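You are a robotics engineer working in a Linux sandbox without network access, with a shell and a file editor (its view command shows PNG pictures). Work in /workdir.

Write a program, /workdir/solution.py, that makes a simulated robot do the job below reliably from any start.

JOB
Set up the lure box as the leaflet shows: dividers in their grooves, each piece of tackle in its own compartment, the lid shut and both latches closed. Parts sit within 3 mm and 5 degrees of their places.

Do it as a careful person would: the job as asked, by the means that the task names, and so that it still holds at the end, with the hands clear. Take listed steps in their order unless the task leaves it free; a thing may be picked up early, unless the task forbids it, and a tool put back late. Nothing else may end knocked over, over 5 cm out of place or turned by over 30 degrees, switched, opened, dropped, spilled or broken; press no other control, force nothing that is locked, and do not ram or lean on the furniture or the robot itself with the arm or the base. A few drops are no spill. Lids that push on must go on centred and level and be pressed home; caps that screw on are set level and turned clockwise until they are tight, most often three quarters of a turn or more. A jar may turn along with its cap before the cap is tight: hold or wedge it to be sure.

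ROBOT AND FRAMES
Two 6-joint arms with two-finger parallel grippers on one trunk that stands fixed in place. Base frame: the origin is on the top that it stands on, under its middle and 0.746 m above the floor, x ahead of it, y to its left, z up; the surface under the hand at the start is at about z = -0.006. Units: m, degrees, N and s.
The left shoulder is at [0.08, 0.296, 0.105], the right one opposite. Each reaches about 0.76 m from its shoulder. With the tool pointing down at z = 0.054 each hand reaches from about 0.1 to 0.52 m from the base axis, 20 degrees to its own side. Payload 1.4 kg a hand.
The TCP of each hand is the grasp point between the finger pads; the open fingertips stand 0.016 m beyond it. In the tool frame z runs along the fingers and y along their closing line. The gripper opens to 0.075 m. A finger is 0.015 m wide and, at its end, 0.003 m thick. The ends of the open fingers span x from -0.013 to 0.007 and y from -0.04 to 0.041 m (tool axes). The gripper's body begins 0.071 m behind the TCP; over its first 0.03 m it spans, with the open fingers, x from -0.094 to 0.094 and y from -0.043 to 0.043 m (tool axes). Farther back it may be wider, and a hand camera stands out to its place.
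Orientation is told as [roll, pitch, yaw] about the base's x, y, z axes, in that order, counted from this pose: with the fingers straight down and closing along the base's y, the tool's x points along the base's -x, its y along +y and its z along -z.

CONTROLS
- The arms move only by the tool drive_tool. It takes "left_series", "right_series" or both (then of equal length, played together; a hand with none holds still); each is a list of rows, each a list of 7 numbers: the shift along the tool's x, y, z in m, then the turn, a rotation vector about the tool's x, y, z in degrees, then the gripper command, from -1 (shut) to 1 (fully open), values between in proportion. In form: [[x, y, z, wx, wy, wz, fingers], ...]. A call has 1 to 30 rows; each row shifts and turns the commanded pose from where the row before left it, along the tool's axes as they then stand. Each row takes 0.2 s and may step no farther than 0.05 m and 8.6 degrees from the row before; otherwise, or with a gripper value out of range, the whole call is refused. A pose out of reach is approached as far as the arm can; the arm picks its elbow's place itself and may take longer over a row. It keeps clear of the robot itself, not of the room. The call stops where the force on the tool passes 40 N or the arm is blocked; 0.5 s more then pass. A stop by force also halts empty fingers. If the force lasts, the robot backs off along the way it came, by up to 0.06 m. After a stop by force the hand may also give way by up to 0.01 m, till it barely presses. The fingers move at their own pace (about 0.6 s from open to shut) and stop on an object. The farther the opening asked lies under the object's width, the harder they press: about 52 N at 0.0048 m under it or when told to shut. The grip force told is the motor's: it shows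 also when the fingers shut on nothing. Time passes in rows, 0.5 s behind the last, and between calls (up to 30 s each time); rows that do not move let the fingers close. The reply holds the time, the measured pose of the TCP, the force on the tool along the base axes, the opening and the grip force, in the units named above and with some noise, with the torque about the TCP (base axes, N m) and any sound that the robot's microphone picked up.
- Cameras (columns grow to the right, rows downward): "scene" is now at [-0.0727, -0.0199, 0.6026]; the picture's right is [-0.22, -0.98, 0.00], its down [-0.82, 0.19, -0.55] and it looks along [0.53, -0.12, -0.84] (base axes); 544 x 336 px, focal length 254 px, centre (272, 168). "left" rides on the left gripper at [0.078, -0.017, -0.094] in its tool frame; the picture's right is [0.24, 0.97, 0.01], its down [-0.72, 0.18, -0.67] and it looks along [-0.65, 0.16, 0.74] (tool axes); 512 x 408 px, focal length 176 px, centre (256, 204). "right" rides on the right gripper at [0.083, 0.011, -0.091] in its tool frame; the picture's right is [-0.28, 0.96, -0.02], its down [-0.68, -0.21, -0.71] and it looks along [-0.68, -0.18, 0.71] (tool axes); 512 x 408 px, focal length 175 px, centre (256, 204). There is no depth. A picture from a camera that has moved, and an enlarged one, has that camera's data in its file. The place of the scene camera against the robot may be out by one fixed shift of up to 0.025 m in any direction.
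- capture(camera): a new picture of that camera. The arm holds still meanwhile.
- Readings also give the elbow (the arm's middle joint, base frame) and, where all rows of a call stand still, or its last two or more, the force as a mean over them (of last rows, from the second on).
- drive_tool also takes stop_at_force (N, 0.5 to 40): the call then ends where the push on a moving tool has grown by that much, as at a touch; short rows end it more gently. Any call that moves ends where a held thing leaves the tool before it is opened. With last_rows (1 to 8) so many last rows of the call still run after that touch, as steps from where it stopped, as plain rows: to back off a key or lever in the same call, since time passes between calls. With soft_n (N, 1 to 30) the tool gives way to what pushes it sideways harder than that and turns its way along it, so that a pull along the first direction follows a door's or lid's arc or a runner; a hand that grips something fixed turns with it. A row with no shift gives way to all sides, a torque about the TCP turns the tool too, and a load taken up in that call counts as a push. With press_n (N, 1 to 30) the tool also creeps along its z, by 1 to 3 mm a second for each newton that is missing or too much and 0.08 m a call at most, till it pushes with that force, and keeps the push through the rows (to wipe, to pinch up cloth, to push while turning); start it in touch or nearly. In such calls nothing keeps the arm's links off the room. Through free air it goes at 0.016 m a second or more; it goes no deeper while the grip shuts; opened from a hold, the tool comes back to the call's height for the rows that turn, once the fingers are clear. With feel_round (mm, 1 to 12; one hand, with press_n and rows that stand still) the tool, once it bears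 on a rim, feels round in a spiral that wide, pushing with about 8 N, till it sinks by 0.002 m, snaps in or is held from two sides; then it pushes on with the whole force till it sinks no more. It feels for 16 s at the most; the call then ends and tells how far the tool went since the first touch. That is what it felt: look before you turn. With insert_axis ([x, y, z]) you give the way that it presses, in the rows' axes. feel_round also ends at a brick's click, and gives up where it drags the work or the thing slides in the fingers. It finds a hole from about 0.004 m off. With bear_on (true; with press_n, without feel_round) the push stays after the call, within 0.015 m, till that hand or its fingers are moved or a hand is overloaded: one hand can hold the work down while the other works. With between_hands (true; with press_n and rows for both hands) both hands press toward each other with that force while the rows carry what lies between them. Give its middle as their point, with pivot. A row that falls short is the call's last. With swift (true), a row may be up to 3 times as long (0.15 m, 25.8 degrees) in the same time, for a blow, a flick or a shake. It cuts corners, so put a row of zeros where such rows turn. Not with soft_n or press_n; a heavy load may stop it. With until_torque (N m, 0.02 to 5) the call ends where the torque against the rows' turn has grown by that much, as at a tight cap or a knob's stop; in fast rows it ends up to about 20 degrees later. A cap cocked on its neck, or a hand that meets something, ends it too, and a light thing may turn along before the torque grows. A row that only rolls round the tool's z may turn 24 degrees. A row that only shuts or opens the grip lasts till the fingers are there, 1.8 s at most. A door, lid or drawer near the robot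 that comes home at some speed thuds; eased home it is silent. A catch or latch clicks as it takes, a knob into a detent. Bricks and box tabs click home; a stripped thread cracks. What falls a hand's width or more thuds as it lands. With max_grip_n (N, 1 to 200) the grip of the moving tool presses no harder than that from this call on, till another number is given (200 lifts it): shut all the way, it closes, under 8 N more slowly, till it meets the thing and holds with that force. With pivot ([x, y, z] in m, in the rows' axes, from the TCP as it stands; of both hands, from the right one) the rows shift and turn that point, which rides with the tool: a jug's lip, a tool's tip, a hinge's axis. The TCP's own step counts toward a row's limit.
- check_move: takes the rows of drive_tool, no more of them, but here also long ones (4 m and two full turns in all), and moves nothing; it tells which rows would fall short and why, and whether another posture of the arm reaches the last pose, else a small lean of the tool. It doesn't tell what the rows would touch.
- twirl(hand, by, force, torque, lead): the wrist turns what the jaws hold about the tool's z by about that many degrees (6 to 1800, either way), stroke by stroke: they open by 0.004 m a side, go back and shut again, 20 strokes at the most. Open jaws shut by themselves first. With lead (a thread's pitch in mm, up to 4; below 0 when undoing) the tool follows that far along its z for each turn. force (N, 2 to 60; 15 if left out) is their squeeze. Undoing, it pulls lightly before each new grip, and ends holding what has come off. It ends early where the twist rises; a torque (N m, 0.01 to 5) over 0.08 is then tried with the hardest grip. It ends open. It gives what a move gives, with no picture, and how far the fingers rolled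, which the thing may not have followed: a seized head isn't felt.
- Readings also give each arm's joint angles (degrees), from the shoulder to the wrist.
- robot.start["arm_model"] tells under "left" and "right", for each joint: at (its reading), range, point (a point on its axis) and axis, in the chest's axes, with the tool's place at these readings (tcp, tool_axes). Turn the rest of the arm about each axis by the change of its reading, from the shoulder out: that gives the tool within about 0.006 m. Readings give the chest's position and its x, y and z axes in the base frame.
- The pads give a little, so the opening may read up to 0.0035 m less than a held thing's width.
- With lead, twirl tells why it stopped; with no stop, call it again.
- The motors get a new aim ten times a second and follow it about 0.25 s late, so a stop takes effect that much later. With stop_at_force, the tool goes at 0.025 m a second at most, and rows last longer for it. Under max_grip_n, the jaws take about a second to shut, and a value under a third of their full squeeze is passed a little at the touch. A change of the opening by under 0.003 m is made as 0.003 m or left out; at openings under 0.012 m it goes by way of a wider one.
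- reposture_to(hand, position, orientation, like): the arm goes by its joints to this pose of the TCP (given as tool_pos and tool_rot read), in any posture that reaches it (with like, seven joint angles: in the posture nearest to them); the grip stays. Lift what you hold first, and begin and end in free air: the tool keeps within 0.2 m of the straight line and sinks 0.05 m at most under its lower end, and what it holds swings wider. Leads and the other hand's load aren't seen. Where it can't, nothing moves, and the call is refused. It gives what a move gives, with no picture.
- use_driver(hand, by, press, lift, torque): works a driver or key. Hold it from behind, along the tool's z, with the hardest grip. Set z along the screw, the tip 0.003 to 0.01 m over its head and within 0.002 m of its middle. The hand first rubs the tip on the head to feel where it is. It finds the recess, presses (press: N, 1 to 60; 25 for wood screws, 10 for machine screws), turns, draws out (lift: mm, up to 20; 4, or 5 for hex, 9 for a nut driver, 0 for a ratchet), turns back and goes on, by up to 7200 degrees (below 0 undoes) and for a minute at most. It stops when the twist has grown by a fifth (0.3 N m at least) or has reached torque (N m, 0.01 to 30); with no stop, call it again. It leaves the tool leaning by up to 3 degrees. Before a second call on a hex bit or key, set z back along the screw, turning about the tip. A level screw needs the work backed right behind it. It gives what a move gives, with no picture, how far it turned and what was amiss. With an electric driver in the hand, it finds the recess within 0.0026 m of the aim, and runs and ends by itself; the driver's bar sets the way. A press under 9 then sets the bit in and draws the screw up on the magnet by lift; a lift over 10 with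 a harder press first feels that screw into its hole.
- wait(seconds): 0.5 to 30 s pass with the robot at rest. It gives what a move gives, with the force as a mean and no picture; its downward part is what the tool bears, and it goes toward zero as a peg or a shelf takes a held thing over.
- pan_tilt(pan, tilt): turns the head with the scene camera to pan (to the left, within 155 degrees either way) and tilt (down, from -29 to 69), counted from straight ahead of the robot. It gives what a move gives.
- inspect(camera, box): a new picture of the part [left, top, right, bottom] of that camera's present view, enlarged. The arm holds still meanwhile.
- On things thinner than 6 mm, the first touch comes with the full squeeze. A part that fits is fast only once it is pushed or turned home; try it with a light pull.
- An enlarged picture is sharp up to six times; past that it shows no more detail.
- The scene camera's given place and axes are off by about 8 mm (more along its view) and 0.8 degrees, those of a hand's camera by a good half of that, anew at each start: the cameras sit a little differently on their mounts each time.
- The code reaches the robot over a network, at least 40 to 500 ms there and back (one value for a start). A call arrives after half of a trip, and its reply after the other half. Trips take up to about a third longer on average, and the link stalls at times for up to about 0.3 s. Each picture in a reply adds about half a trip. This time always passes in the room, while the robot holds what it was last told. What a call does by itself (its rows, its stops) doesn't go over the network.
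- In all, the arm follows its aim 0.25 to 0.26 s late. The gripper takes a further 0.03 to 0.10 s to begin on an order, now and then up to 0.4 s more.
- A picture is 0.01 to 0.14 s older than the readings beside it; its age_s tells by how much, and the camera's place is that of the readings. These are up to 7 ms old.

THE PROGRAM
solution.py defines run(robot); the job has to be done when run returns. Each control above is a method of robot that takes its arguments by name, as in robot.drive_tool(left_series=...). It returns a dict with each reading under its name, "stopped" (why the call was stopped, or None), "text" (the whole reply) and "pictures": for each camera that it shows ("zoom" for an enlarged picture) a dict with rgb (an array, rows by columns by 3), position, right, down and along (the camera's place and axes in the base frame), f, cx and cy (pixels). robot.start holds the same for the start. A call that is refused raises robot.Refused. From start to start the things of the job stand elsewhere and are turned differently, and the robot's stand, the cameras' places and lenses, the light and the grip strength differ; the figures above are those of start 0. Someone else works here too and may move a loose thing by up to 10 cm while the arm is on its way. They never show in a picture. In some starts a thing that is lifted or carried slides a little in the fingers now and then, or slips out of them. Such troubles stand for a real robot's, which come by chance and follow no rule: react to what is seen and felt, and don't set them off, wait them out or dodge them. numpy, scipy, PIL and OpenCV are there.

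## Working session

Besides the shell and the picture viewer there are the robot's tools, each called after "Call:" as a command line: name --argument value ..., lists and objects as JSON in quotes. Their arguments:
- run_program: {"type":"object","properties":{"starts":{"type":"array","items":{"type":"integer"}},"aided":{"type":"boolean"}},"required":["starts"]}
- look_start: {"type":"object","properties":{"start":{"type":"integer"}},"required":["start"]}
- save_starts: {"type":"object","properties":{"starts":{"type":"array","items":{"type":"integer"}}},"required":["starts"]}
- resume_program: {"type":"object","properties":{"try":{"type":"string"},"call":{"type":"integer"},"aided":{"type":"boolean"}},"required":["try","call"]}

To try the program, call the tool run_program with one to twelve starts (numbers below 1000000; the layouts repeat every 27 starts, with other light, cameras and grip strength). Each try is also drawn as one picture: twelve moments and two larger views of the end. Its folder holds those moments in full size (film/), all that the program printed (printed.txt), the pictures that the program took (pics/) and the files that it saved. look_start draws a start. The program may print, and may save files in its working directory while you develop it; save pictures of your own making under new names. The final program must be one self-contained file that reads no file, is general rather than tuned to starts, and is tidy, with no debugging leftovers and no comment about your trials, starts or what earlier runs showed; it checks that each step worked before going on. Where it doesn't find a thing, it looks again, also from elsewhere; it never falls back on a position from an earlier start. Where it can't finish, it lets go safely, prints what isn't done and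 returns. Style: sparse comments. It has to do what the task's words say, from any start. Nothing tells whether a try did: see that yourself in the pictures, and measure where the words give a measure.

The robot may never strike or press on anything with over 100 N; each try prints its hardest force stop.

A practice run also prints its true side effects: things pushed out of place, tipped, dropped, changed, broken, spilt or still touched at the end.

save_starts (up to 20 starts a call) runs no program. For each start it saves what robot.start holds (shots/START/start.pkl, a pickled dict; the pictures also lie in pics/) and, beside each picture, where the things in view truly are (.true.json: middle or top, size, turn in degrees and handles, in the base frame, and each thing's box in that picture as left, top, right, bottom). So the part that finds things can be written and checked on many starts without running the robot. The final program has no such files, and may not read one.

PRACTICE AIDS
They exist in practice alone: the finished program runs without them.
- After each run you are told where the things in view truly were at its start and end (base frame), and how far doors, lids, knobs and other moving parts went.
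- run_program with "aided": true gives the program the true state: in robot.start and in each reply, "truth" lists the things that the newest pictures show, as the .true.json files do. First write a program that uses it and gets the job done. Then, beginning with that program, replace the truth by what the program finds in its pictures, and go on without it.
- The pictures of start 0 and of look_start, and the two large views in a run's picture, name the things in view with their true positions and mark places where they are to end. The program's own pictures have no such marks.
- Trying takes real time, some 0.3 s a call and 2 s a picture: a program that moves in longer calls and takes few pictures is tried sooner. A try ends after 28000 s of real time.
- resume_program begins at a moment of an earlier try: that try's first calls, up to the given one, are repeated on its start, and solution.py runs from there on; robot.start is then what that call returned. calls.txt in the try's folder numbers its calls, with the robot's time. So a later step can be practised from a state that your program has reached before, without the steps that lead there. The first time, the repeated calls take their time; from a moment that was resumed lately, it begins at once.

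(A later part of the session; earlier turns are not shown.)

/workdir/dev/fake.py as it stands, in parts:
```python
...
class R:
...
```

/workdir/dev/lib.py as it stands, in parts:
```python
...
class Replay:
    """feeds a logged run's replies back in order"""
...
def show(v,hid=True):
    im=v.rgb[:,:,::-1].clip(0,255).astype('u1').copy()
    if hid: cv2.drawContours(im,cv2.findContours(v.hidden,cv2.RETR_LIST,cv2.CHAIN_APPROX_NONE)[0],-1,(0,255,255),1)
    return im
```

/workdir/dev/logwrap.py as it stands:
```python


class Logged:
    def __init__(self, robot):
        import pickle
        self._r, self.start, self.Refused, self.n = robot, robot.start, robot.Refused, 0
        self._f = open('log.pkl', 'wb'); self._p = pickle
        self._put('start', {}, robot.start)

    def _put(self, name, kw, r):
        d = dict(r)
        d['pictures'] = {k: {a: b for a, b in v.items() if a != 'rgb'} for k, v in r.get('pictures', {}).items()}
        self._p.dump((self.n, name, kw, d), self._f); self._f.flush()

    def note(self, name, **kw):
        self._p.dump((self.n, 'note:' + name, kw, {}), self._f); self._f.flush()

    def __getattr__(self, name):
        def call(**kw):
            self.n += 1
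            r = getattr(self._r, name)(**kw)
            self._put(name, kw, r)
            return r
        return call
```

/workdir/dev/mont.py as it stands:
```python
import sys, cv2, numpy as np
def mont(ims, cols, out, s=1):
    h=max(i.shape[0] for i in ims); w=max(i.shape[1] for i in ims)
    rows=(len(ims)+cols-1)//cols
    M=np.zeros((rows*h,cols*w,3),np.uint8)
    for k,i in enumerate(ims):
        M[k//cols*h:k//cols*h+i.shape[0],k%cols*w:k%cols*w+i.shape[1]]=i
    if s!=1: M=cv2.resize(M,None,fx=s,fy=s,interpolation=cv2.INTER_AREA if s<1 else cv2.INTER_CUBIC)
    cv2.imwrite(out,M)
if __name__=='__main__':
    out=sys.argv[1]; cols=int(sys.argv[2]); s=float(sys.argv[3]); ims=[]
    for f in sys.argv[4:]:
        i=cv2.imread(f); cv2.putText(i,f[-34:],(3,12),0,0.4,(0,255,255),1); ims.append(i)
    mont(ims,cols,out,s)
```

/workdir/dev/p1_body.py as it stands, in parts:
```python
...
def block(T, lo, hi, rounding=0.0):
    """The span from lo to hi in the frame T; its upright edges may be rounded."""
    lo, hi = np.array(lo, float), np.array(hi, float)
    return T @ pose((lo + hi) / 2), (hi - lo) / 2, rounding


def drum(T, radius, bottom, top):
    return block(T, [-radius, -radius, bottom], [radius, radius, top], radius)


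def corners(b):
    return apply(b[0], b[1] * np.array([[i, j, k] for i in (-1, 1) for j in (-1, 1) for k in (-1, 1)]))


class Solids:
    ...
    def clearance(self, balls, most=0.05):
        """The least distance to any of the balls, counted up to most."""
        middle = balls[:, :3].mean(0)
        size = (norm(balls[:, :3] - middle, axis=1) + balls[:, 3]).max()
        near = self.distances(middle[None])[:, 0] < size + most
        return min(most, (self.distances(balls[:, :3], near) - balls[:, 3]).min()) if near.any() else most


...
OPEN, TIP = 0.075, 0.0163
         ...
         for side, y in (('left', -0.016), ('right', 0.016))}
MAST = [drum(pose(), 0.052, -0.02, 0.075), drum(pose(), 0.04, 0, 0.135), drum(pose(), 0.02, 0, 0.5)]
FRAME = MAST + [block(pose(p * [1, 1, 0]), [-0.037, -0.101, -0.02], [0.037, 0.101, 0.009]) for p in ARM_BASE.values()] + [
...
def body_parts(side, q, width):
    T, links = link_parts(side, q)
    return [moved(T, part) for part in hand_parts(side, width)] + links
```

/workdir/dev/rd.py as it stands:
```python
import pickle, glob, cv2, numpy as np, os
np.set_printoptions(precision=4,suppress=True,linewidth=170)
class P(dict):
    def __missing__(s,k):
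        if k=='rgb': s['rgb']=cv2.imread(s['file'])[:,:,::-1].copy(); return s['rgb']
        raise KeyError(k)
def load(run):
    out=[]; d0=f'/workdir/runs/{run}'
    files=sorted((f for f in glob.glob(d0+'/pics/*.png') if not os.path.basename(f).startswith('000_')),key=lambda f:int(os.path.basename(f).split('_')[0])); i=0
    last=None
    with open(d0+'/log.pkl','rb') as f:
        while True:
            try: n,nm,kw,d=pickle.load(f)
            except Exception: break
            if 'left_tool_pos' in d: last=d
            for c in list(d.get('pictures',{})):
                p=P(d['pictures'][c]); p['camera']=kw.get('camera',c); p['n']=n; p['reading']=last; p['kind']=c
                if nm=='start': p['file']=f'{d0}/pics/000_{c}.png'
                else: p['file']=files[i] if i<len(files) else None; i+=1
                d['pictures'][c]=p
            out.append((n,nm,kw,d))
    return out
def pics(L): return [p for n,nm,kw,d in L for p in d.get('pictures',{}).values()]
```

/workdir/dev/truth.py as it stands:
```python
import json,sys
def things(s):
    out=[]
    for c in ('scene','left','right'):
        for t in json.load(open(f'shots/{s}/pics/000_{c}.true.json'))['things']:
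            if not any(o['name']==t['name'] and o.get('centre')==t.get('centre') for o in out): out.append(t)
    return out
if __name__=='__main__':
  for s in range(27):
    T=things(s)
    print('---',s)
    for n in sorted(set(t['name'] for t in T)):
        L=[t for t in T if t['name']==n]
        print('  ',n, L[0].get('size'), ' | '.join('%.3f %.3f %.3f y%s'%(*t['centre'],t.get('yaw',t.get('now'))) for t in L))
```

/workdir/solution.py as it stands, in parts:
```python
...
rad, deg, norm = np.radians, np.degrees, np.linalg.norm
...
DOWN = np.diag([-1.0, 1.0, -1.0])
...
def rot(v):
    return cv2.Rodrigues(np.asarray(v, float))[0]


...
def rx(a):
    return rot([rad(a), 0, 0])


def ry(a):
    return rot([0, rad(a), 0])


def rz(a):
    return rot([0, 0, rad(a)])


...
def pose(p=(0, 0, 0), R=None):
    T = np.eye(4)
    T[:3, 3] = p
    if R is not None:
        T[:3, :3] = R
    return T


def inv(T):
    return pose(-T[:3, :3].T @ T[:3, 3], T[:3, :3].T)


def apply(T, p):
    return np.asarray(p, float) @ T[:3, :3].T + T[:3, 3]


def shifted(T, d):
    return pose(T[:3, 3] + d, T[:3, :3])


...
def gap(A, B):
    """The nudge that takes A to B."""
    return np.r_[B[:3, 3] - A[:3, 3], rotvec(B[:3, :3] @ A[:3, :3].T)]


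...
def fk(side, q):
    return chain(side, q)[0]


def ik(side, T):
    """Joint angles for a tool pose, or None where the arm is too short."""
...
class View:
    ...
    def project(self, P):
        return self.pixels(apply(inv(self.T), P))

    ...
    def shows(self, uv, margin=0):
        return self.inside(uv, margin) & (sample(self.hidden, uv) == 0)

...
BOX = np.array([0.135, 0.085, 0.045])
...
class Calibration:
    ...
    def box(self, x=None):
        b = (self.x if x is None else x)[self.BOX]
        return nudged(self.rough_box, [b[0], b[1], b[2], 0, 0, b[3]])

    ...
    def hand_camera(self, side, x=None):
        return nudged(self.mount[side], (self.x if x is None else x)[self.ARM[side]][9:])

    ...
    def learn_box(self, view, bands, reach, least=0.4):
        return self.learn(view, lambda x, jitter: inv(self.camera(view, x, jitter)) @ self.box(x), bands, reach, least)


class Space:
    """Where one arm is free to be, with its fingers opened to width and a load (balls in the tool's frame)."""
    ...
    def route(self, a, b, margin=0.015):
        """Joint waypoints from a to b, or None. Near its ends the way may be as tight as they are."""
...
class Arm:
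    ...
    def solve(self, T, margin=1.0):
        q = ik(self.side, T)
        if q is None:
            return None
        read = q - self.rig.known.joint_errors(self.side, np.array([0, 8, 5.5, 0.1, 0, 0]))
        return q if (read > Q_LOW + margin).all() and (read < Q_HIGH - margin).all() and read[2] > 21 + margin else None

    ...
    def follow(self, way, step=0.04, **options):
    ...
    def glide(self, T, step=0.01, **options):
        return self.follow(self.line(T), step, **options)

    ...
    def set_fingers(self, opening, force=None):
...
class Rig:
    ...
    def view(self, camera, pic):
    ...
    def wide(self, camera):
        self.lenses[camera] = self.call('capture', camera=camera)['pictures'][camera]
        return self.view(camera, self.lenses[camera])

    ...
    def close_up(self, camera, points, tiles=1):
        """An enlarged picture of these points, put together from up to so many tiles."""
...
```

View /workdir/pics/a.png

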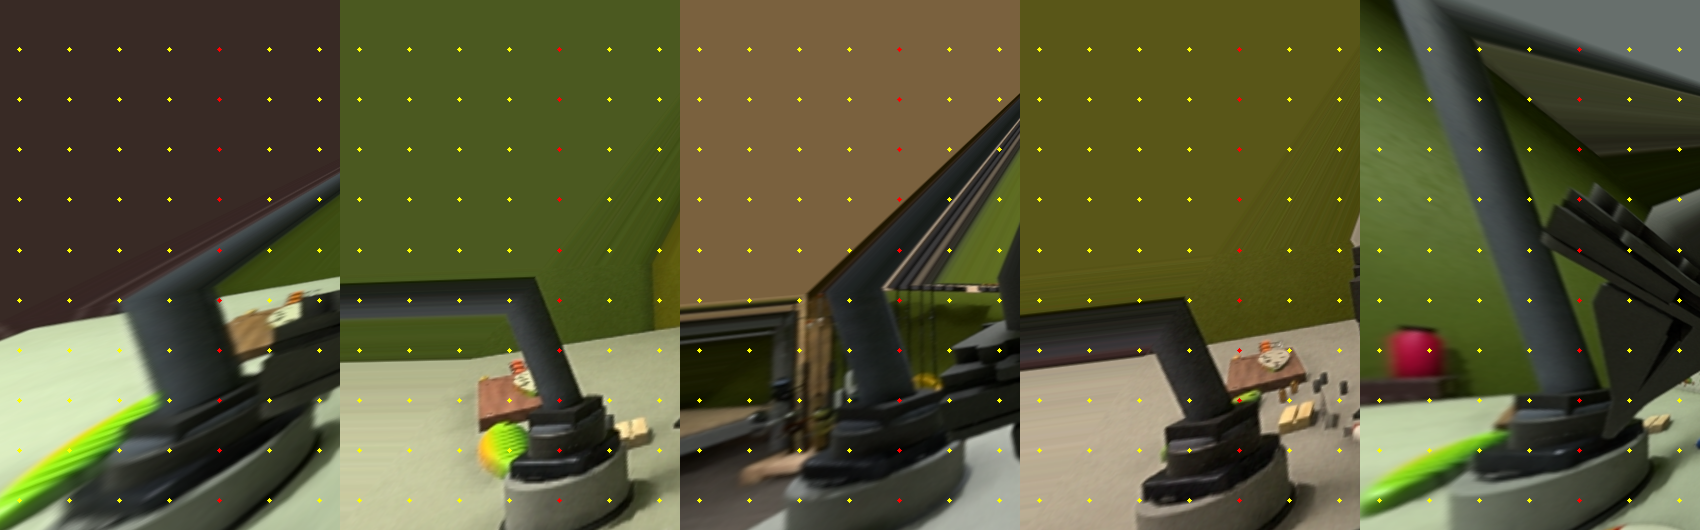

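```bash
cd /workdir && python3 - <<'E'
s=open('dev/p1_body.py').read()
s=s.replace("MAST = [drum(pose(), 0.052, -0.02, 0.075), drum(pose(), 0.04, 0, 0.135), drum(pose(), 0.02, 0, 0.5)]",
"MAST = [drum(pose(), 0.053, -0.02, 0.04), drum(pose(), 0.042, 0, 0.095), drum(pose([0, 0, 0.08], ry(-19.5)), 0.02, 0, 0.48)]")
s=s.replace('''def corners(b):''','''def around(balls):
    """A block that holds these balls."""
    middle = balls[:, :3].mean(0)
    axes = np.linalg.svd(balls[:, :3] - middle)[2].T
    local = (balls[:, :3] - middle) @ axes
    return block(pose(middle, axes), (local - balls[:, 3:]).min(0), (local + balls[:, 3:]).max(0))


def corners(b):''')
open('dev/p1_body.py','w').write(s)
E
cat > dev/r7.py <<'E'

LID = 0.172
def lid_frame(B, angle): return B @ pose([0, 0.087, 0.045], rx(-angle))
def latch_frame(B, x, angle): return B @ pose([x, -0.088, 0.022], rx(angle))
def world(rig, side, lid=130, latch=70):
    B=rig.known.box(); o=rig.arms['left' if side=='right' else 'right']
    bl=[block(pose(),[-2,-2,-1],[2,2,B[2,3]]),block(B,BOX*[-1,-1,0],BOX),drum(pose([0.66,0.0,0]),0.16,0,0.3),block(pose([0.55,0.32,0],rz(53)),[0,-2,0],[1,2,2])]
    if lid is not None: bl+=[block(lid_frame(B,lid),[-.135,-.184,-.002],[.135,0,.005])]
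    if latch is not None: bl+=[block(latch_frame(B,x,latch),[-.018,-.008,0],[.018,.007,.031]) for x in(-.075,.075)]
    return bl+[around(p) for p in body_parts(o.side,o.q,o.width)]
def go(rig,arm,q,**k):
    way=Space(arm.side,world(rig,arm.side,**k),arm.width).route(arm.q,q); r=arm.follow(way[1:])
    if r: print('go stopped',r)
def tr(rig,cam='right'):
    r=rig.call('capture',camera=cam); t={x['name']:x for x in r['truth']}
    return ' '.join('%s=%s'%(n[-12:] if 'latch' not in n else n[:5],x.get('now',(x['centre'],x.get('yaw'),x.get('tilt')))) for n,x in t.items() if 'lure box' in n)+' F%s w%.1f %s'%(rig.reply['right_wrist_force'],rig.arms['right'].width*1e3,rig.sounds)
def calibrate(rig,arm):
    rng=np.random.default_rng(0); B=rig.known.box(); S=Space(arm.side,world(rig,arm.side),OPEN); Q=[]
    v=rig.view(arm.side,rig.lenses[arm.side]); top=apply(B,BOX*[[1,1,1],[1,-1,1],[-1,1,1],[-1,-1,1]])
    while len(Q)<60:
        eye=apply(B,rng.uniform([-.2,-.22,.16],[.2,.08,.3])); R=rot(rng.normal(size=3)*[.45,.45,0])@rz(rng.uniform(0,360))@DOWN
        m=rig.known.hand_camera(arm.side); T=pose(eye-R@m[:3,3],R); q=arm.solve(T,5); v.T=T@m
        if q is not None and R[2,2]<-.6 and v.shows(v.project(top),15).all() and S.clearance(q)>0.035: Q.append(q)
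    done=[]
    for k in range(8):
        q=min(Q,key=lambda q:norm(q-arm.q)) if not done else max(Q,key=lambda q:min(norm((q-d)*[1,1.5,1.5,1,1,.4]) for d in done)); done.append(q)
        go(rig,arm,q)
        if k<3: a=rig.known.learn_box(rig.wide(arm.side),box_bands,0.025 if k==0 else 0.015)
        else: a=rig.known.learn_box(rig.close_up(arm.side,corners(block(rig.known.box(),BOX*[-1.1,-1.1,0],BOX*1.1)),2),box_bands,0.008)
        print('cal',q.round(),round(a,2),(rig.known.x[:4]*1e3).round(1),rig.known.x[28:37].round(2),(rig.known.x[37:]*1e3).round(1))
def run(robot):
    np.set_printoptions(suppress=True,linewidth=200)
    robot = Logged(robot); rig=Rig(robot); R=rig.arms['right']; L=rig.arms['left']
    t=[t for t in robot.start['truth'] if t['name']=='lure box'][0]
    rig.known.rough_box=pose([*t['centre'][:2],t['foot_top_z'][0]],rz(t['yaw']))@pose([0,.002,0]); rig.known.cov[:4,:4]=np.diag(np.square([.002,.002,.002,.01]))
    for arm in (L,R):
        T=arm.T; az=arm.q[0]
        arm.follow([ik(arm.side,pose(T[:3,3]+[0,0,0.04],rz(az)@ry(-10)@rz(-az)@T[:3,:3])),np.array([az,-15,70,70,0,0.])])
    calibrate(rig,R); robot.note('calibrated',x=rig.known.x,cov=rig.known.cov,rough=rig.known.rough_box)
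    rig.close_up('right',np.vstack(body_parts('right',R.q,R.width)[:2]),4)
    B=rig.known.box(); w=0.06; R.set_fingers(w)
    def cage(a,x,lean,tilt,flip):
        Rt=B[:3,:3]@rx(lean)@rz(flip)@DOWN@ry(tilt); E=apply(lid_frame(B,a),[x,-LID,0])
        return pose(E-B[:3,:3]@rx(lean)@[0,(w/2-0.004)*np.clip((a-90)/20,-1,1),0]+Rt[:,2]*(0.02-TIP),Rt)
    S=Space('right',world(rig,'right',None),w); best=None; A=np.arange(130,10,-5)
    for x in (-.11,-.05,.05,.11):
      for flip in (0,180):
        for tilt in range(-60,61,15):
          for l0,l1 in ((0,0),(-20,0),(0,20),(20,20),(-20,-20),(20,0)):
            way=[R.solve(cage(a,x,np.interp(a,[15,130],[l1,l0]),tilt,flip),3) for a in A]
            if any(q is None for q in way): continue
            T0=fk('right',way[0])@pose([0,0,-.04]); q0=R.solve(T0,3)
            if q0 is None: continue
            c=min(S.clearance(q) for q in way[:-3]); sc=min(c,.025)*1e3-abs(tilt)*.1-abs(l0+10)*.2-abs(l1-10)*.2
            if best is None or sc>best[0]: best=(sc,(x,flip,tilt,l0,l1,c),q0,way)
    print(best[:2]); go(rig,R,best[2]); way=best[3]
    for i in range(0,len(way),4): R.follow(way[i:i+4],0.015); print(A[i:i+4][-1],tr(rig))
    R.glide(shifted(R.T,B[:3,:3]@[0,-.015,.01]),0.005); R.glide(R.T@pose([0,0,-.03])); print(tr(rig))
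    go(rig,R,np.array([20,-5,100,70,0,0.]),lid=0); robot.note('lid shut'); print('calls',robot.n)
    R.set_fingers(0.07); w=0.07
    for x,lean in ((-.075,30),(.075,5)):
        def push(a,tilt,flip,out=0.):
            Rb=B[:3,:3]@rx(lean); Rt=Rb@rz(flip)@DOWN@ry(tilt); lip=apply(latch_frame(B,x,a),[0,-.008,.029])
            return pose(lip+Rb@[0,-R.width*0-0.003-out,-0.007]-Rt[:,2]*TIP,Rt)
        R.set_fingers(0,20); S=Space('right',world(rig,'right',0,None),0); best=None; A=np.arange(70,-1,-10)
        for flip in (0,180):
            for tilt in range(-40,41,10):
                way=[R.solve(push(70,tilt,flip,.012),3)]+[R.solve(push(a,tilt,flip),3) for a in A]
                if any(q is None for q in way): continue
                sc=S.clearance(way[0])*1e3-abs(tilt)*.2
                if best is None or sc>best[0]: best=(sc,tilt,flip,way)
        print('latch',x,best[:3]); go(rig,R,best[3][0],lid=0)
        for a in A:
            T=push(a,*best[1:3]); R.glide(T,0.003); print(a,(gap(R.T,T)[:3]@B[:3,:3]*1e3).round(1),tr(rig))
        R.glide(shifted(R.T,B[:3,:3]@[0,-.02,.02])); print('off',tr(rig))
E
cat dev/p[0-4]_*.py dev/logwrap.py dev/r7.py > solution.py; time python3 dev/fake.py 0 | cut -c1-150 | tail -28
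```

```text
115 lure box=([0.358, -0.045, 0.017], 4.0, 0) lure box lid=130.0 F[-0.2, 0.6, -0.2] w60.0 []
95 lure box=([0.358, -0.045, 0.017], 4.0, 0) lure box lid=130.0 F[-0.2, 0.6, -0.2] w60.0 []
75 lure box=([0.358, -0.045, 0.017], 4.0, 0) lure box lid=130.0 F[-0.2, 0.6, -0.2] w60.0 []
55 lure box=([0.358, -0.045, 0.017], 4.0, 0) lure box lid=130.0 F[-0.2, 0.6, -0.2] w60.0 []
35 lure box=([0.358, -0.045, 0.017], 4.0, 0) lure box lid=130.0 F[-0.2, 0.6, -0.2] w60.0 []
15 lure box=([0.358, -0.045, 0.017], 4.0, 0) lure box lid=130.0 F[-0.2, 0.6, -0.2] w60.0 []
lure box=([0.358, -0.045, 0.017], 4.0, 0) lure box lid=130.0 F[-0.2, 0.6, -0.2] w60.0 []
calls 44
latch -0.075 (np.float64(10.075635888585795), 0, 0)
70 [-7.9 -1.7 -6.3] lure box=([0.358, -0.045, 0.017], 4.0, 0) lure box lid=130.0 F[-0.2, 0.6, -0.2] w0.0 []
60 [6.4 0.8 4. ] lure box=([0.358, -0.045, 0.017], 4.0, 0) lure box lid=130.0 F[-0.2, 0.6, -0.2] w0.0 []
50 [-3.1 -1.3 -6.9] lure box=([0.358, -0.045, 0.017], 4.0, 0) lure box lid=130.0 F[-0.2, 0.6, -0.2] w0.0 []
40 [ 7.9 -3.1  3.7] lure box=([0.358, -0.045, 0.017], 4.0, 0) lure box lid=130.0 F[-0.2, 0.6, -0.2] w0.0 []
30 [-2.9 -1.3 -7.1] lure box=([0.358, -0.045, 0.017], 4.0, 0) lure box lid=130.0 F[-0.2, 0.6, -0.2] w0.0 []
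20 [ 3.4 -3.6  4.5] lure box=([0.358, -0.045, 0.017], 4.0, 0) lure box lid=130.0 F[-0.2, 0.6, -0.2] w0.0 []
10 [-2.8 -1.4 -7.2] lure box=([0.358, -0.045, 0.017], 4.0, 0) lure box lid=130.0 F[-0.2, 0.6, -0.2] w0.0 []
0 [ 3.4 -3.5  4.6] lure box=([0.358, -0.045, 0.017], 4.0, 0) lure box lid=130.0 F[-0.2, 0.6, -0.2] w0.0 []
off lure box=([0.358, -0.045, 0.017], 4.0, 0) lure box lid=130.0 F[-0.2, 0.6, -0.2] w0.0 []
latch 0.075 (np.float64(13.184893951057994), -10, 0)
70 [ -8.6  -7.1 -14.6] lure box=([0.358, -0.045, 0.017], 4.0, 0) lure box lid=130.0 F[-0.2, 0.6, -0.2] w0.0 []
60 [ 6.6  6.4 10.5] lure box=([0.358, -0.045, 0.017], 4.0, 0) lure box lid=130.0 F[-0.2, 0.6, -0.2] w0.0 []
50 [ -2.5  -5.5 -14.3] lure box=([0.358, -0.045, 0.017], 4.0, 0) lure box lid=130.0 F[-0.2, 0.6, -0.2] w0.0 []
40 [-0.6 -1.2  3.2] lure box=([0.358, -0.045, 0.017], 4.0, 0) lure box lid=130.0 F[-0.2, 0.6, -0.2] w0.0 []
30 [ -2.1  -5.5 -14.4] lure box=([0.358, -0.045, 0.017], 4.0, 0) lure box lid=130.0 F[-0.2, 0.6, -0.2] w0.0 []
20 [-0.6 -2.1  3.2] lure box=([0.358, -0.045, 0.017], 4.0, 0) lure box lid=130.0 F[-0.2, 0.6, -0.2] w0.0 []
10 [ 6.2 -3.1 -6.8] lure box=([0.358, -0.045, 0.017], 4.0, 0) lure box lid=130.0 F[-0.2, 0.6, -0.2] w0.0 []
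0 [-6.2 -3.8  3.2] lure box=([0.358, -0.045, 0.017], 4.0, 0) lure box lid=130.0 F[-0.2, 0.6, -0.2] w0.0 []
off lure box=([0.358, -0.045, 0.017], 4.0, 0) lure box lid=130.0 F[-0.2, 0.6, -0.2] w0.0 []
real	0m4.631s
user	0m4.662s
sys	0m0.090s
```

Call:
run_program --starts '[0]' --aided true

```text
start 0: the program ran to its end; ended at 131 s after 85 calls; force stops 0; side effects: none; picture: runs/019_start0/film.png
truly, at the start (base frame, m): lure box middle [0.358, -0.045, 0.017], turned 4.0 degrees; divider middle [0.463, -0.333, 0.02], turned -30.0 degrees; divider middle [0.492, -0.35, 0.02], turned -30.0 degrees; divider middle [0.522, -0.367, 0.02], turned -30.0 degrees; divider middle [0.551, -0.384, 0.02], turned -30.0 degrees; divider middle [0.581, -0.401, 0.02], turned -30.0 degrees; divider middle [0.621, -0.397, 0.02], turned -29.0 degrees; round bobber middle [0.33, -0.441, 0.011], turned -35.0 degrees; split shot tub middle [0.531, -0.217, 0.008], turned -176.0 degrees; round bobber middle [0.707, -0.245, 0.011], turned 85.0 degrees; swivel tub middle [0.627, -0.259, 0.008], turned 138.0 degrees; leader spool middle [0.226, -0.245, 0.003], turned -155.0 degrees; small crankbait middle [0.168, 0.064, 0.003], turned -3.0 degrees; small crankbait middle [0.096, 0.1, 0.003], turned -145.0 degrees; small crankbait middle [0.101, -0.046, 0.003], turned 1.0 degrees; lure box lid middle [0.348, 0.101, 0.105], turned to 130.0 degrees (shut 0.0, open 130.0)
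truly, at the end (base frame, m): lure box middle [0.359, -0.045, 0.017], turned 4.0 degrees; divider middle [0.463, -0.333, 0.02], turned -30.0 degrees; divider middle [0.492, -0.35, 0.02], turned -30.0 degrees; divider middle [0.522, -0.367, 0.02], turned -30.0 degrees; divider middle [0.551, -0.384, 0.02], turned -30.0 degrees; divider middle [0.581, -0.401, 0.02], turned -30.0 degrees; divider middle [0.621, -0.397, 0.02], turned -29.0 degrees; split shot tub middle [0.531, -0.217, 0.008], turned -176.0 degrees; swivel tub middle [0.627, -0.259, 0.008], turned 138.0 degrees; leader spool middle [0.226, -0.245, 0.003], turned -155.0 degrees; small crankbait middle [0.168, 0.064, 0.003], turned -3.0 degrees; small crankbait middle [0.096, 0.1, 0.003], turned -145.0 degrees; small crankbait middle [0.101, -0.046, 0.003], turned 1.0 degrees; right lure box latch middle [0.44, -0.127, 0.034], turned to 7.7 degrees (shut 0.0, open 70.0); lure box lid middle [0.358, -0.043, 0.041], turned to -0.0 degrees (shut 0.0, open 130.0); left lure box latch middle [0.29, -0.138, 0.034], turned to 7.8 degrees (shut 0.0, open 70.0)
truly, parts that move: lure box lid turns from 0 (shut) to 130 (open) degrees: 130 at the start, -0 to 130 on the way, -0 at the end; left lure box latch turns from 0 (shut) to 70 (open) degrees: 70 at the start, 7.5 to 70 on the way, 7.8 at the end; right lure box latch turns from 0 (shut) to 70 (open) degrees: 70 at the start, 7.6 to 70 on the way, 7.7 at the end
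] w60.0 []
95 lure box=([0.358, -0.046, 0.017], 4.0, 0) lure box lid=104.2 F[4.6, 7.3, 4.5] w60.0 []
75 lure box=([0.358, -0.046, 0.017], 4.0, 0) lure box lid=92.5 F[4.6, 5.9, 5.0] w60.0 []
55 lure box=([0.358, -0.046, 0.017], 4.0, 0) lure box lid=75.3 F[3.5, 3.4, 6.7] w60.0 []
35 lure box=([0.358, -0.046, 0.017], 4.0, 0) lure box lid=33.0 F[3.6, 4.1, 3.1] w60.0 []
15 lure box=([0.358, -0.046, 0.017], 4.0, 0) left =70.0 F[-0.8, 0.2, 2.0] w60.0 []
lure box=([0.358, -0.046, 0.017], 4.0, 0) left =70.0 F[-1.4, 1.5, -3.1] w60.0 ['thud']
calls 44
latch -0.075 (np.float64(10.075635888585795), 0, 0)
70 [ 2.9 -0.1  1.4] lure box=([0.358, -0.045, 0.017], 4.0, 0) left =69.5 F[0.4, -1.9, -3.3] w0.0 ['thud']
60 [1.3 0.3 1.6] lure box=([0.359, -0.045, 0.017], 4.0, 0) left =63.2 F[-0.2, -0.4, -3.8] w0.0 ['thud']
50 [1.1 0.5 1.8] lure box=([0.359, -0.045, 0.017], 4.0, 0) left =54.7 F[-0.1, -1.7, -4.1] w0.0 ['thud']
40 [0.9 1.  1.5] lure box=([0.359, -0.045, 0.017], 4.0, 0) left =45.7 F[-1.1, -2.3, -3.7] w0.0 ['thud']
30 [0.9 1.4 1.1] lure box=([0.359, -0.045, 0.017], 4.0, 0) left =35.4 F[0.9, -1.6, -4.2] w0.0 ['thud']
20 [1.  0.6 1. ] lure box=([0.359, -0.045, 0.017], 4.0, 0) left =24.7 F[0.3, -1.3, -4.2] w0.0 ['thud']
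10 [1.  0.4 0.8] lure box=([0.359, -0.045, 0.017], 4.0, 0) left =13.8 F[1.0, -1.9, -3.0] w0.0 ['thud']
0 [0.7 2.6 0.8] lure box=([0.359, -0.045, 0.017], 4.0, 0) left =7.5 F[2.2, -1.7, -2.3] w0.0 ['thud']
off lure box=([0.359, -0.045, 0.017], 4.0, 0) left =7.7 F[-0.3, 1.4, -4.8] w0.0 ['thud']
latch 0.075 (np.float64(13.184893951057884), -10, 0)
70 [ 1.9  1.6 -0. ] lure box=([0.359, -0.045, 0.017], 4.0, 0) right=70.0 F[-7.7, -3.2, -0.4] w0.0 ['thud']
60 [1.9 1.8 2. ] lure box=([0.359, -0.045, 0.017], 4.0, 0) right=67.5 F[-7.4, -3.1, -1.6] w0.0 ['thud']
50 [2.  1.8 1.7] lure box=([0.359, -0.045, 0.017], 4.0, 0) right=58.3 F[-6.4, -4.7, -0.8] w0.0 ['thud']
40 [2.1 2.4 1.8] lure box=([0.359, -0.045, 0.017], 4.0, 0) right=49.3 F[-6.5, -4.1, -1.8] w0.0 ['thud']
30 [1.6 2.4 0.8] lure box=([0.359, -0.045, 0.017], 4.0, 0) right=38.8 F[-7.4, -3.9, -1.0] w0.0 ['thud']
20 [ 1.4  2.3 -0.5] lure box=([0.359, -0.045, 0.017], 4.0, 0) right=26.7 F[-8.4, -3.4, -1.3] w0.0 ['thud']
10 [ 1.4  2.9 -0.3] lure box=([0.359, -0.045, 0.017], 4.0, 0) right=18.9 F[-6.1, -4.3, -1.2] w0.0 ['thud']
0 [ 1.3  2.2 -0.5] lure box=([0.359, -0.045, 0.017], 4.0, 0) right=7.6 F[-8.3, -5.1, -1.3] w0.0 ['thud']
off lure box=([0.359, -0.045, 0.017], 4.0, 0) right=7.7 F[-0.4, 1.1, -3.9] w0.0 ['thud']
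```

```bash
cd /workdir && head -10 runs/019_start0/printed.txt; cat > /tmp/a.py <<'E'
import sys; sys.path.insert(0,'/workdir/dev')
from lib import *
run='019_start0'; L=load(run); k=[e for e in L if e[1]=='note:calibrated'][0][2]
R=Replay(run); rig=Rig(R); rig.known.x=k['x']; rig.known.rough_box=k['rough']; V=[]
for n,nm,kw,d in R.L[1:]:
    rig.call(nm,**kw)
    for c,p in d.get('pictures',{}).items(): V.append(rig.view(p['camera'],p)); V[-1].tool=rig.arms['right'].T; V[-1].w=rig.arms['right'].width
ims=[]
for v in V[13:17]+[V[22],V[26],V[31],V[-1]]:
    im=show(v,False)
    for s in (-1,1):
        P=np.array([[12.5,0,-60],[7,0,15],[6,0,16.3],[-5,0,16.3],[-20,0,0],[-28,0,-13],[-44,0,-38]])/1e3+[0,s*v.w/2,0]
        for u in v.project(apply(v.tool,P)): cv2.circle(im,tuple(u.round().astype(int)),1,(0,255,255),-1)
    ims.append(im)
mont(ims,4,'pics/a.png',0.9)
E
python3 /tmp/a.py
```

```text
cal [ 15.  10.  92.  83. -24. -17.] 0.51 [ 0.1 -0.1  0.1  2.3] [-0.27 -0.05  0.2  -0.06  0.    0.55 -0.    0.01  0.  ] [ 0.7  0.9  1.4  0.2 -0.3  0.5]
cal [ 71. -36. 136.  58.  26. -69.] 0.54 [-0.8 -0.4 -0.   0.5] [-0.96 -0.54  0.35  0.36 -0.29 -0.32  0.05  0.   -0.34] [-0.6  3.8  3.6  8.8 -0.6 -1.1]
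cal [ 16. -11. 132.  25. -40.  83.] 0.59 [-1.2 -0.8  0.2 -0.6] [-0.4  -0.07  0.24 -0.15 -0.27  0.29  0.01  0.05  0.17] [ 2.5  3.3  1.3  9.5 -0.2 -0.1]
cal [ 66.   2. 109.  72.  30. -37.] 0.52 [-1.2 -1.4  0.3  4.2] [-0.65 -0.21  0.37 -0.25 -0.4  -0.09  0.06  0.04  0.3 ] [ 2.4  3.7  1.  13.6  4.1 -0.8]
cal [ 46. -13. 109.  47.  12. 102.] 0.61 [-1.2 -1.   1.4  0.9] [-0.4  -0.37  0.31 -0.08 -0.19  0.31  0.04  0.04  0.18] [ 1.7  2.6  1.1  8.9  4.3 -0.2]
cal [ -7.  19.  91.  63. -43. 103.] 0.51 [-0.8 -1.2  0.8  5.1] [-0.57 -0.77  0.51 -0.04 -0.41  0.07  0.07  0.03  0.11] [ 0.9  2.1  2.2 11.7  7.9 -0.5]
cal [  36.   22.   82.   74.    1. -101.] 0.49 [-1.2 -1.5  0.8  4.2] [-0.5  -0.84  0.63 -0.04 -0.39  0.12  0.08  0.03  0.07] [ 0.8  1.9  1.7 10.7  7.3 -0.4]
cal [  31.   -6.  101.   66.  -11. -102.] 0.55 [-0.9 -1.1  0.2  3.4] [-0.46 -0.67  0.59 -0.04 -0.44  0.21  0.07  0.02 -0.05] [ 0.7  1.5  2.2 11.1  5.8 -0.2]
(17.0, (-0.11, 0, 0, 20, 20, np.float64(0.03190796028367798)))
115 lure box=([0.358, -0.046, 0.017], 4.0, 0) lure box lid=118.1 F[3.0, 6.4, 4.0] w60.0 []
```

View /workdir/pics/a.png

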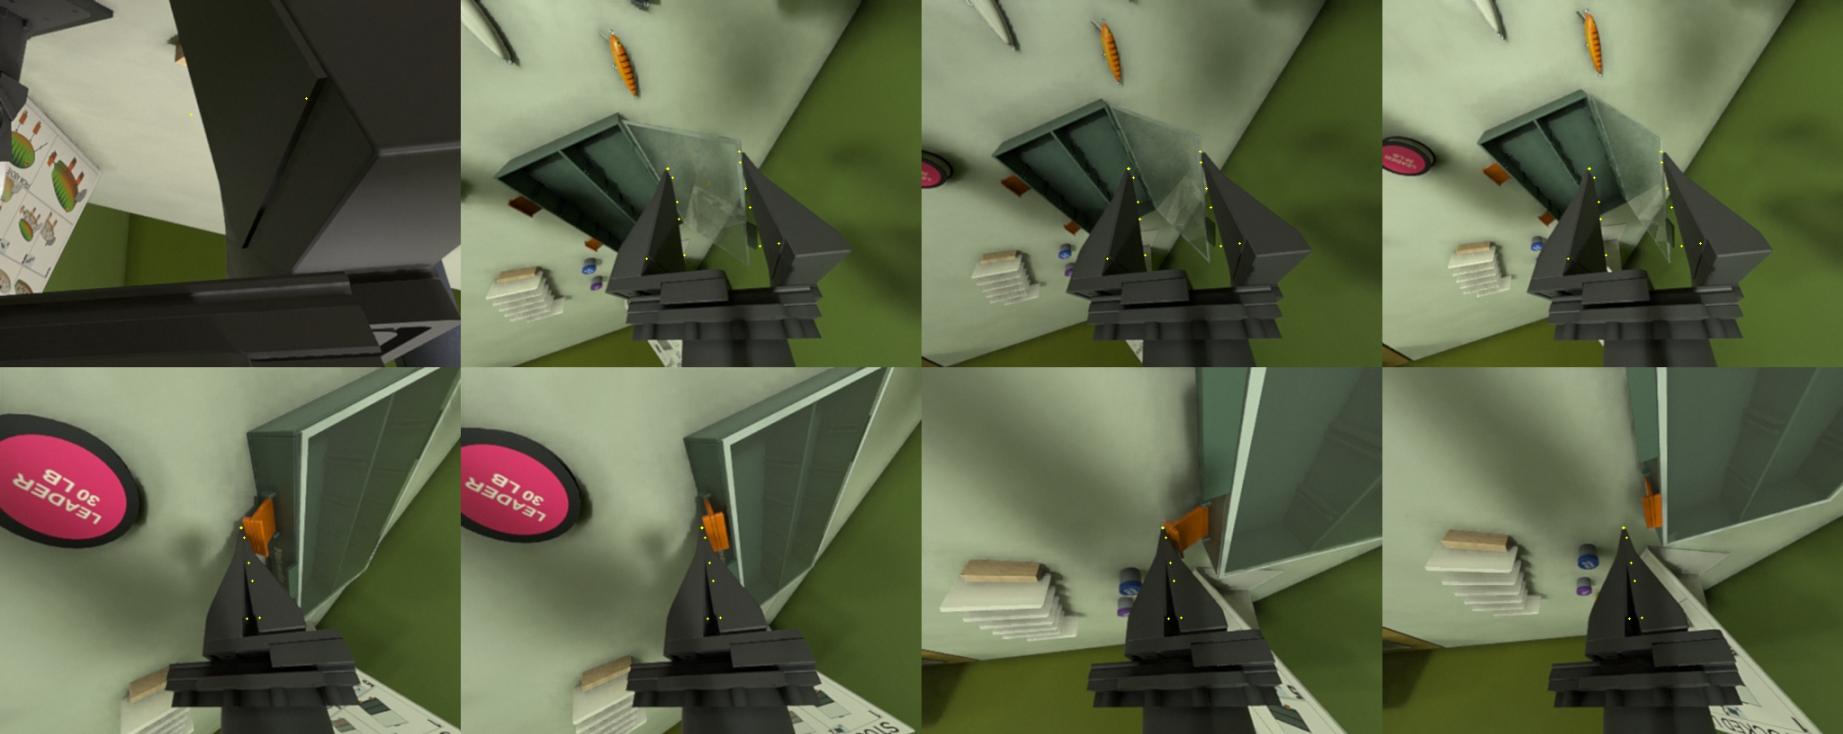

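```bash
cd /workdir && python3 - <<'E'
s=open('dev/r7.py').read()
s=s.replace("    rig.close_up('right',np.vstack(body_parts('right',R.q,R.width)[:2]),4)\n","")
s=s.replace("        print('cal'","        0 and print('cal'")
s=s.replace("A=np.arange(130,10,-5)","A=np.arange(130,4,-5)").replace("way[:-3]","way[:-5]")
s=s.replace("    for i in range(0,len(way),4): R.follow(way[i:i+4],0.015); print(A[i:i+4][-1],tr(rig))\n","    R.follow(way[:13],0.01,rest=15); print(tr(rig)); R.follow(way[13:],0.008); print(tr(rig))\n")
s=s.replace("((-.075,30),(.075,5))","((.075,5),(-.075,-10))")
s=s.replace("""        for a in A:
            T=push(a,*best[1:3]); R.glide(T,0.003); print(a,(gap(R.T,T)[:3]@B[:3,:3]*1e3).round(1),tr(rig))
        R.glide(shifted(R.T,B[:3,:3]@[0,-.02,.02])); print('off',tr(rig))
""","""        R.follow(best[3][1:],0.003); print(tr(rig))
        def at(): return (apply(inv(B)@R.T,[0,0,TIP])*1e3).round(1)
        if x<0:
            for k in range(1,7): R.glide(push(0,*best[1:3],-0.002*k),0.003); print(k,at(),tr(rig))
        R.glide(shifted(R.T,B[:3,:3]@[0,-.01,.02])); print('off',tr(rig))
        if x>0:
            R.set_fingers(0.045,40); Rt=B[:3,:3]@rx(8)@rz(best[2])@DOWN@ry(best[1])
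            T=pose(apply(B,[x,-.103+.0225,.049])-Rt[:,2]*TIP,Rt); R.glide(shifted(T,[0,0,.015])); R.glide(T,.003); print(at(),tr(rig))
            for k in range(1,6): R.glide(shifted(T,[0,0,-.003*k]),.003); print('down',k,at(),tr(rig))
            for w in (.04,.035,.03,.025): R.set_fingers(w); print(at(),rig.reply['right_grip_force'],tr(rig))
            R.set_fingers(.04); R.glide(shifted(T,[0,0,.03])); print(tr(rig))
""")
open('dev/r7.py','w').write(s)
E
cat dev/p[0-4]_*.py dev/logwrap.py dev/r7.py > solution.py; python3 dev/fake.py 0 | cut -c1-150 | tail -2
```

```text
6 [-76.2 -84.5  41.9] lure box=([0.358, -0.045, 0.017], 4.0, 0) lure box lid=130.0 F[-0.2, 0.6, -0.2] w0.0 []
off lure box=([0.358, -0.045, 0.017], 4.0, 0) lure box lid=130.0 F[-0.2, 0.6, -0.2] w0.0 []
```

Call:
run_program --starts '[0]' --aided true

```text
start 0: the program ran to its end; ended at 152 s after 88 calls; force stops 0; side effects: none; picture: runs/020_start0/film.png
truly, at the start (base frame, m): lure box middle [0.358, -0.045, 0.017], turned 4.0 degrees; divider middle [0.463, -0.333, 0.02], turned -30.0 degrees; divider middle [0.492, -0.35, 0.02], turned -30.0 degrees; divider middle [0.522, -0.367, 0.02], turned -30.0 degrees; divider middle [0.551, -0.384, 0.02], turned -30.0 degrees; divider middle [0.581, -0.401, 0.02], turned -30.0 degrees; divider middle [0.621, -0.397, 0.02], turned -29.0 degrees; round bobber middle [0.33, -0.441, 0.011], turned -35.0 degrees; split shot tub middle [0.531, -0.217, 0.008], turned -176.0 degrees; round bobber middle [0.707, -0.245, 0.011], turned 85.0 degrees; swivel tub middle [0.627, -0.259, 0.008], turned 138.0 degrees; leader spool middle [0.226, -0.245, 0.003], turned -155.0 degrees; small crankbait middle [0.168, 0.064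, 0.003], turned -3.0 degrees; small crankbait middle [0.096, 0.1, 0.003], turned -145.0 degrees; small crankbait middle [0.101, -0.046, 0.003], turned 1.0 degrees; lure box lid middle [0.348, 0.101, 0.105], turned to 130.0 degrees (shut 0.0, open 130.0)
truly, at the end (base frame, m): lure box middle [0.358, -0.03, 0.017], turned 2.0 degrees; divider middle [0.463, -0.333, 0.02], turned -30.0 degrees; divider middle [0.492, -0.35, 0.02], turned -30.0 degrees; divider middle [0.522, -0.367, 0.02], turned -30.0 degrees; divider middle [0.551, -0.384, 0.02], turned -30.0 degrees; divider middle [0.581, -0.401, 0.02], turned -30.0 degrees; divider middle [0.621, -0.397, 0.02], turned -29.0 degrees; round bobber middle [0.33, -0.441, 0.011], turned -35.0 degrees; split shot tub middle [0.531, -0.217, 0.008], turned -176.0 degrees; swivel tub middle [0.627, -0.259, 0.008], turned 138.0 degrees; leader spool middle [0.226, -0.245, 0.003], turned -155.0 degrees; small crankbait middle [0.168, 0.064, 0.003], turned -3.0 degrees; small crankbait middle [0.096, 0.1, 0.003], turned -145.0 degrees; small crankbait middle [0.101, -0.046, 0.003], turned 1.0 degrees; left lure box latch middle [0.288, -0.132, 0.027], turned to 52.5 degrees (shut 0.0, open 70.0); lure box lid middle [0.358, -0.028, 0.041], turned to -0.0 degrees (shut 0.0, open 130.0)
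truly, parts that move: lure box lid turns from 0 (shut) to 130 (open) degrees: 130 at the start, -0 to 130 on the way, -0 at the end; left lure box latch turns from 0 (shut) to 70 (open) degrees: 70 at the start, 49.6 to 70 on the way, 52.5 at the end; right lure box latch turns from 0 (shut) to 70 (open) degrees: 70 at the start, -0 to 70 on the way, -0 at the end
d']
lure box=([0.358, -0.044, 0.017], 3.0, 0) left =70.0 F[-0.5, 1.6, -3.5] w60.0 ['thud']
calls 33
latch 0.075 (np.float64(13.184893951057994), -10, 0)
lure box=([0.358, -0.044, 0.017], 3.0, 0) right=7.8 F[-8.0, -4.7, -2.0] w0.0 ['thud']
off lure box=([0.358, -0.044, 0.017], 3.0, 0) right=7.8 F[-1.8, 1.1, -4.0] w0.0 ['thud']
[ 73.8 -79.4  48.4] lure box=([0.358, -0.044, 0.017], 3.0, 0) right=7.8 F[-1.2, 1.3, 2.5] w44.8 ['thud']
down 1 [ 74.7 -79.8  45.7] lure box=([0.358, -0.044, 0.017], 3.0, 0) right=7.8 F[-4.8, -0.4, 0.4] w44.8 ['thud']
down 2 [ 75.6 -79.3  44.9] lure box=([0.358, -0.044, 0.017], 3.0, 0) right=7.8 F[0.9, 0.7, 4.0] w44.8 ['thud']
down 3 [ 75.5 -79.1  44.6] lure box=([0.358, -0.044, 0.017], 3.0, 0) right=7.8 F[3.2, 2.0, 5.6] w44.8 ['thud']
down 4 [ 75.7 -79.7  43.4] lure box=([0.358, -0.044, 0.017], 3.0, 0) right=7.8 F[4.6, 0.4, 10.1] w44.8 ['thud']
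down 5 [ 75.5 -79.6  43.6] lure box=([0.358, -0.044, 0.017], 3.0, 0) right=7.8 F[5.6, -0.9, 11.0] w44.8 ['thud']
[ 75.9 -78.3  43.5] 6.2 lure box=([0.358, -0.045, 0.017], 3.0, 0) right=6.2 F[0.6, -1.9, 8.9] w41.0 ['thud']
[ 76.  -78.2  44. ] 5.5 lure box=([0.358, -0.044, 0.017], 4.0, 0) right=2.3 F[-0.2, -2.1, 7.7] w36.1 ['thud']
[ 76.  -78.2  44.3] 7.1 lure box=([0.358, -0.044, 0.017], 4.0, 0) right=-0.0 F[2.7, -0.9, 9.8] w31.5 ['thud', 'click']
[ 76.4 -78.7  44.6] 7.6 lure box=([0.358, -0.042, 0.017], 4.0, 0) right=-0.0 F[2.5, -0.7, 10.5] w27.0 ['thud', 'click']
lure box=([0.357, -0.039, 0.017], 5.0, 0) right=-0.0 F[-7.5, -2.6, -3.0] w39.9 ['thud', 'click']
latch -0.075 (np.float64(19.139465909644183), 0, 0)
lure box=([0.357, -0.037, 0.017], 4.0, 0) left =49.6 F[-4.3, -6.0, -0.7] w0.0 ['thud', 'click']
1 [ -76.6 -100.5   45.9] lure box=([0.357, -0.036, 0.017], 4.0, 0) left =50.6 F[-2.8, -4.9, -0.2] w0.0 ['thud', 'click']
2 [-77.1 -99.4  45.8] lure box=([0.357, -0.035, 0.017], 4.0, 0) left =50.6 F[-3.4, -6.1, 0.2] w0.0 ['thud', 'click']
3 [-77.  -98.4  45.9] lure box=([0.357, -0.035, 0.017], 4.0, 0) left =50.8 F[-4.3, -6.7, 0.3] w0.0 ['thud', 'click']
4 [-76.7 -96.8  45.6] lure box=([0.357, -0.033, 0.017], 3.0, 0) left =51.2 F[-4.7, -6.2, 0.1] w0.0 ['thud', 'click']
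5 [-77.  -94.7  45.5] lure box=([0.358, -0.032, 0.017], 3.0, 0) left =51.4 F[-4.1, -7.4, 0.6] w0.0 ['thud', 'click']
6 [-76.9 -93.1  45. ] lure box=([0.358, -0.03, 0.017], 2.0, 0) left =53.6 F[-3.5, -6.8, -0.2] w0.0 ['thud', 'click']
off lure box=([0.358, -0.03, 0.017], 2.0, 0) left =52.5 F[-0.9, 0.9, -4.0] w0.0 ['thud', 'click']
```

```bash
cd /workdir && head -4 runs/020_start0/printed.txt; cat > /tmp/a.py <<'E'
import sys; sys.path.insert(0,'/workdir/dev')
from lib import *
run='020_start0'; L=load(run)
P=[p for p in pics(L) if p['n']>=22]
print([(p['n']) for p in P])
mont([p['rgb'][:,:,::-1] for p in (P[0],P[1],P[5],P[10],P[14],P[15],P[16],P[-1])],4,'pics/a.png',0.9)
print([ (n,d['heard']) for n,nm,kw,d in L if d.get('heard')])
E
python3 /tmp/a.py
```

```text
(17.0, (-0.11, 0, 0, 20, 20, np.float64(0.031342385703379994)))
lure box=([0.358, -0.046, 0.017], 4.0, 0) lure box lid=88.6 F[4.1, 5.3, 4.7] w60.0 []
lure box=([0.358, -0.044, 0.017], 3.0, 0) left =70.0 F[-0.5, 0.1, 2.5] w60.0 ['thud']
lure box=([0.358, -0.044, 0.017], 3.0, 0) left =70.0 F[-0.5, 1.6, -3.5] w60.0 ['thud']
[22, 27, 29, 32, 39, 41, 45, 47, 49, 51, 53, 55, 58, 61, 64, 67, 70, 74, 76, 78, 80, 82, 84, 86, 88]
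[(28, 'thud'), (62, 'click')]
```

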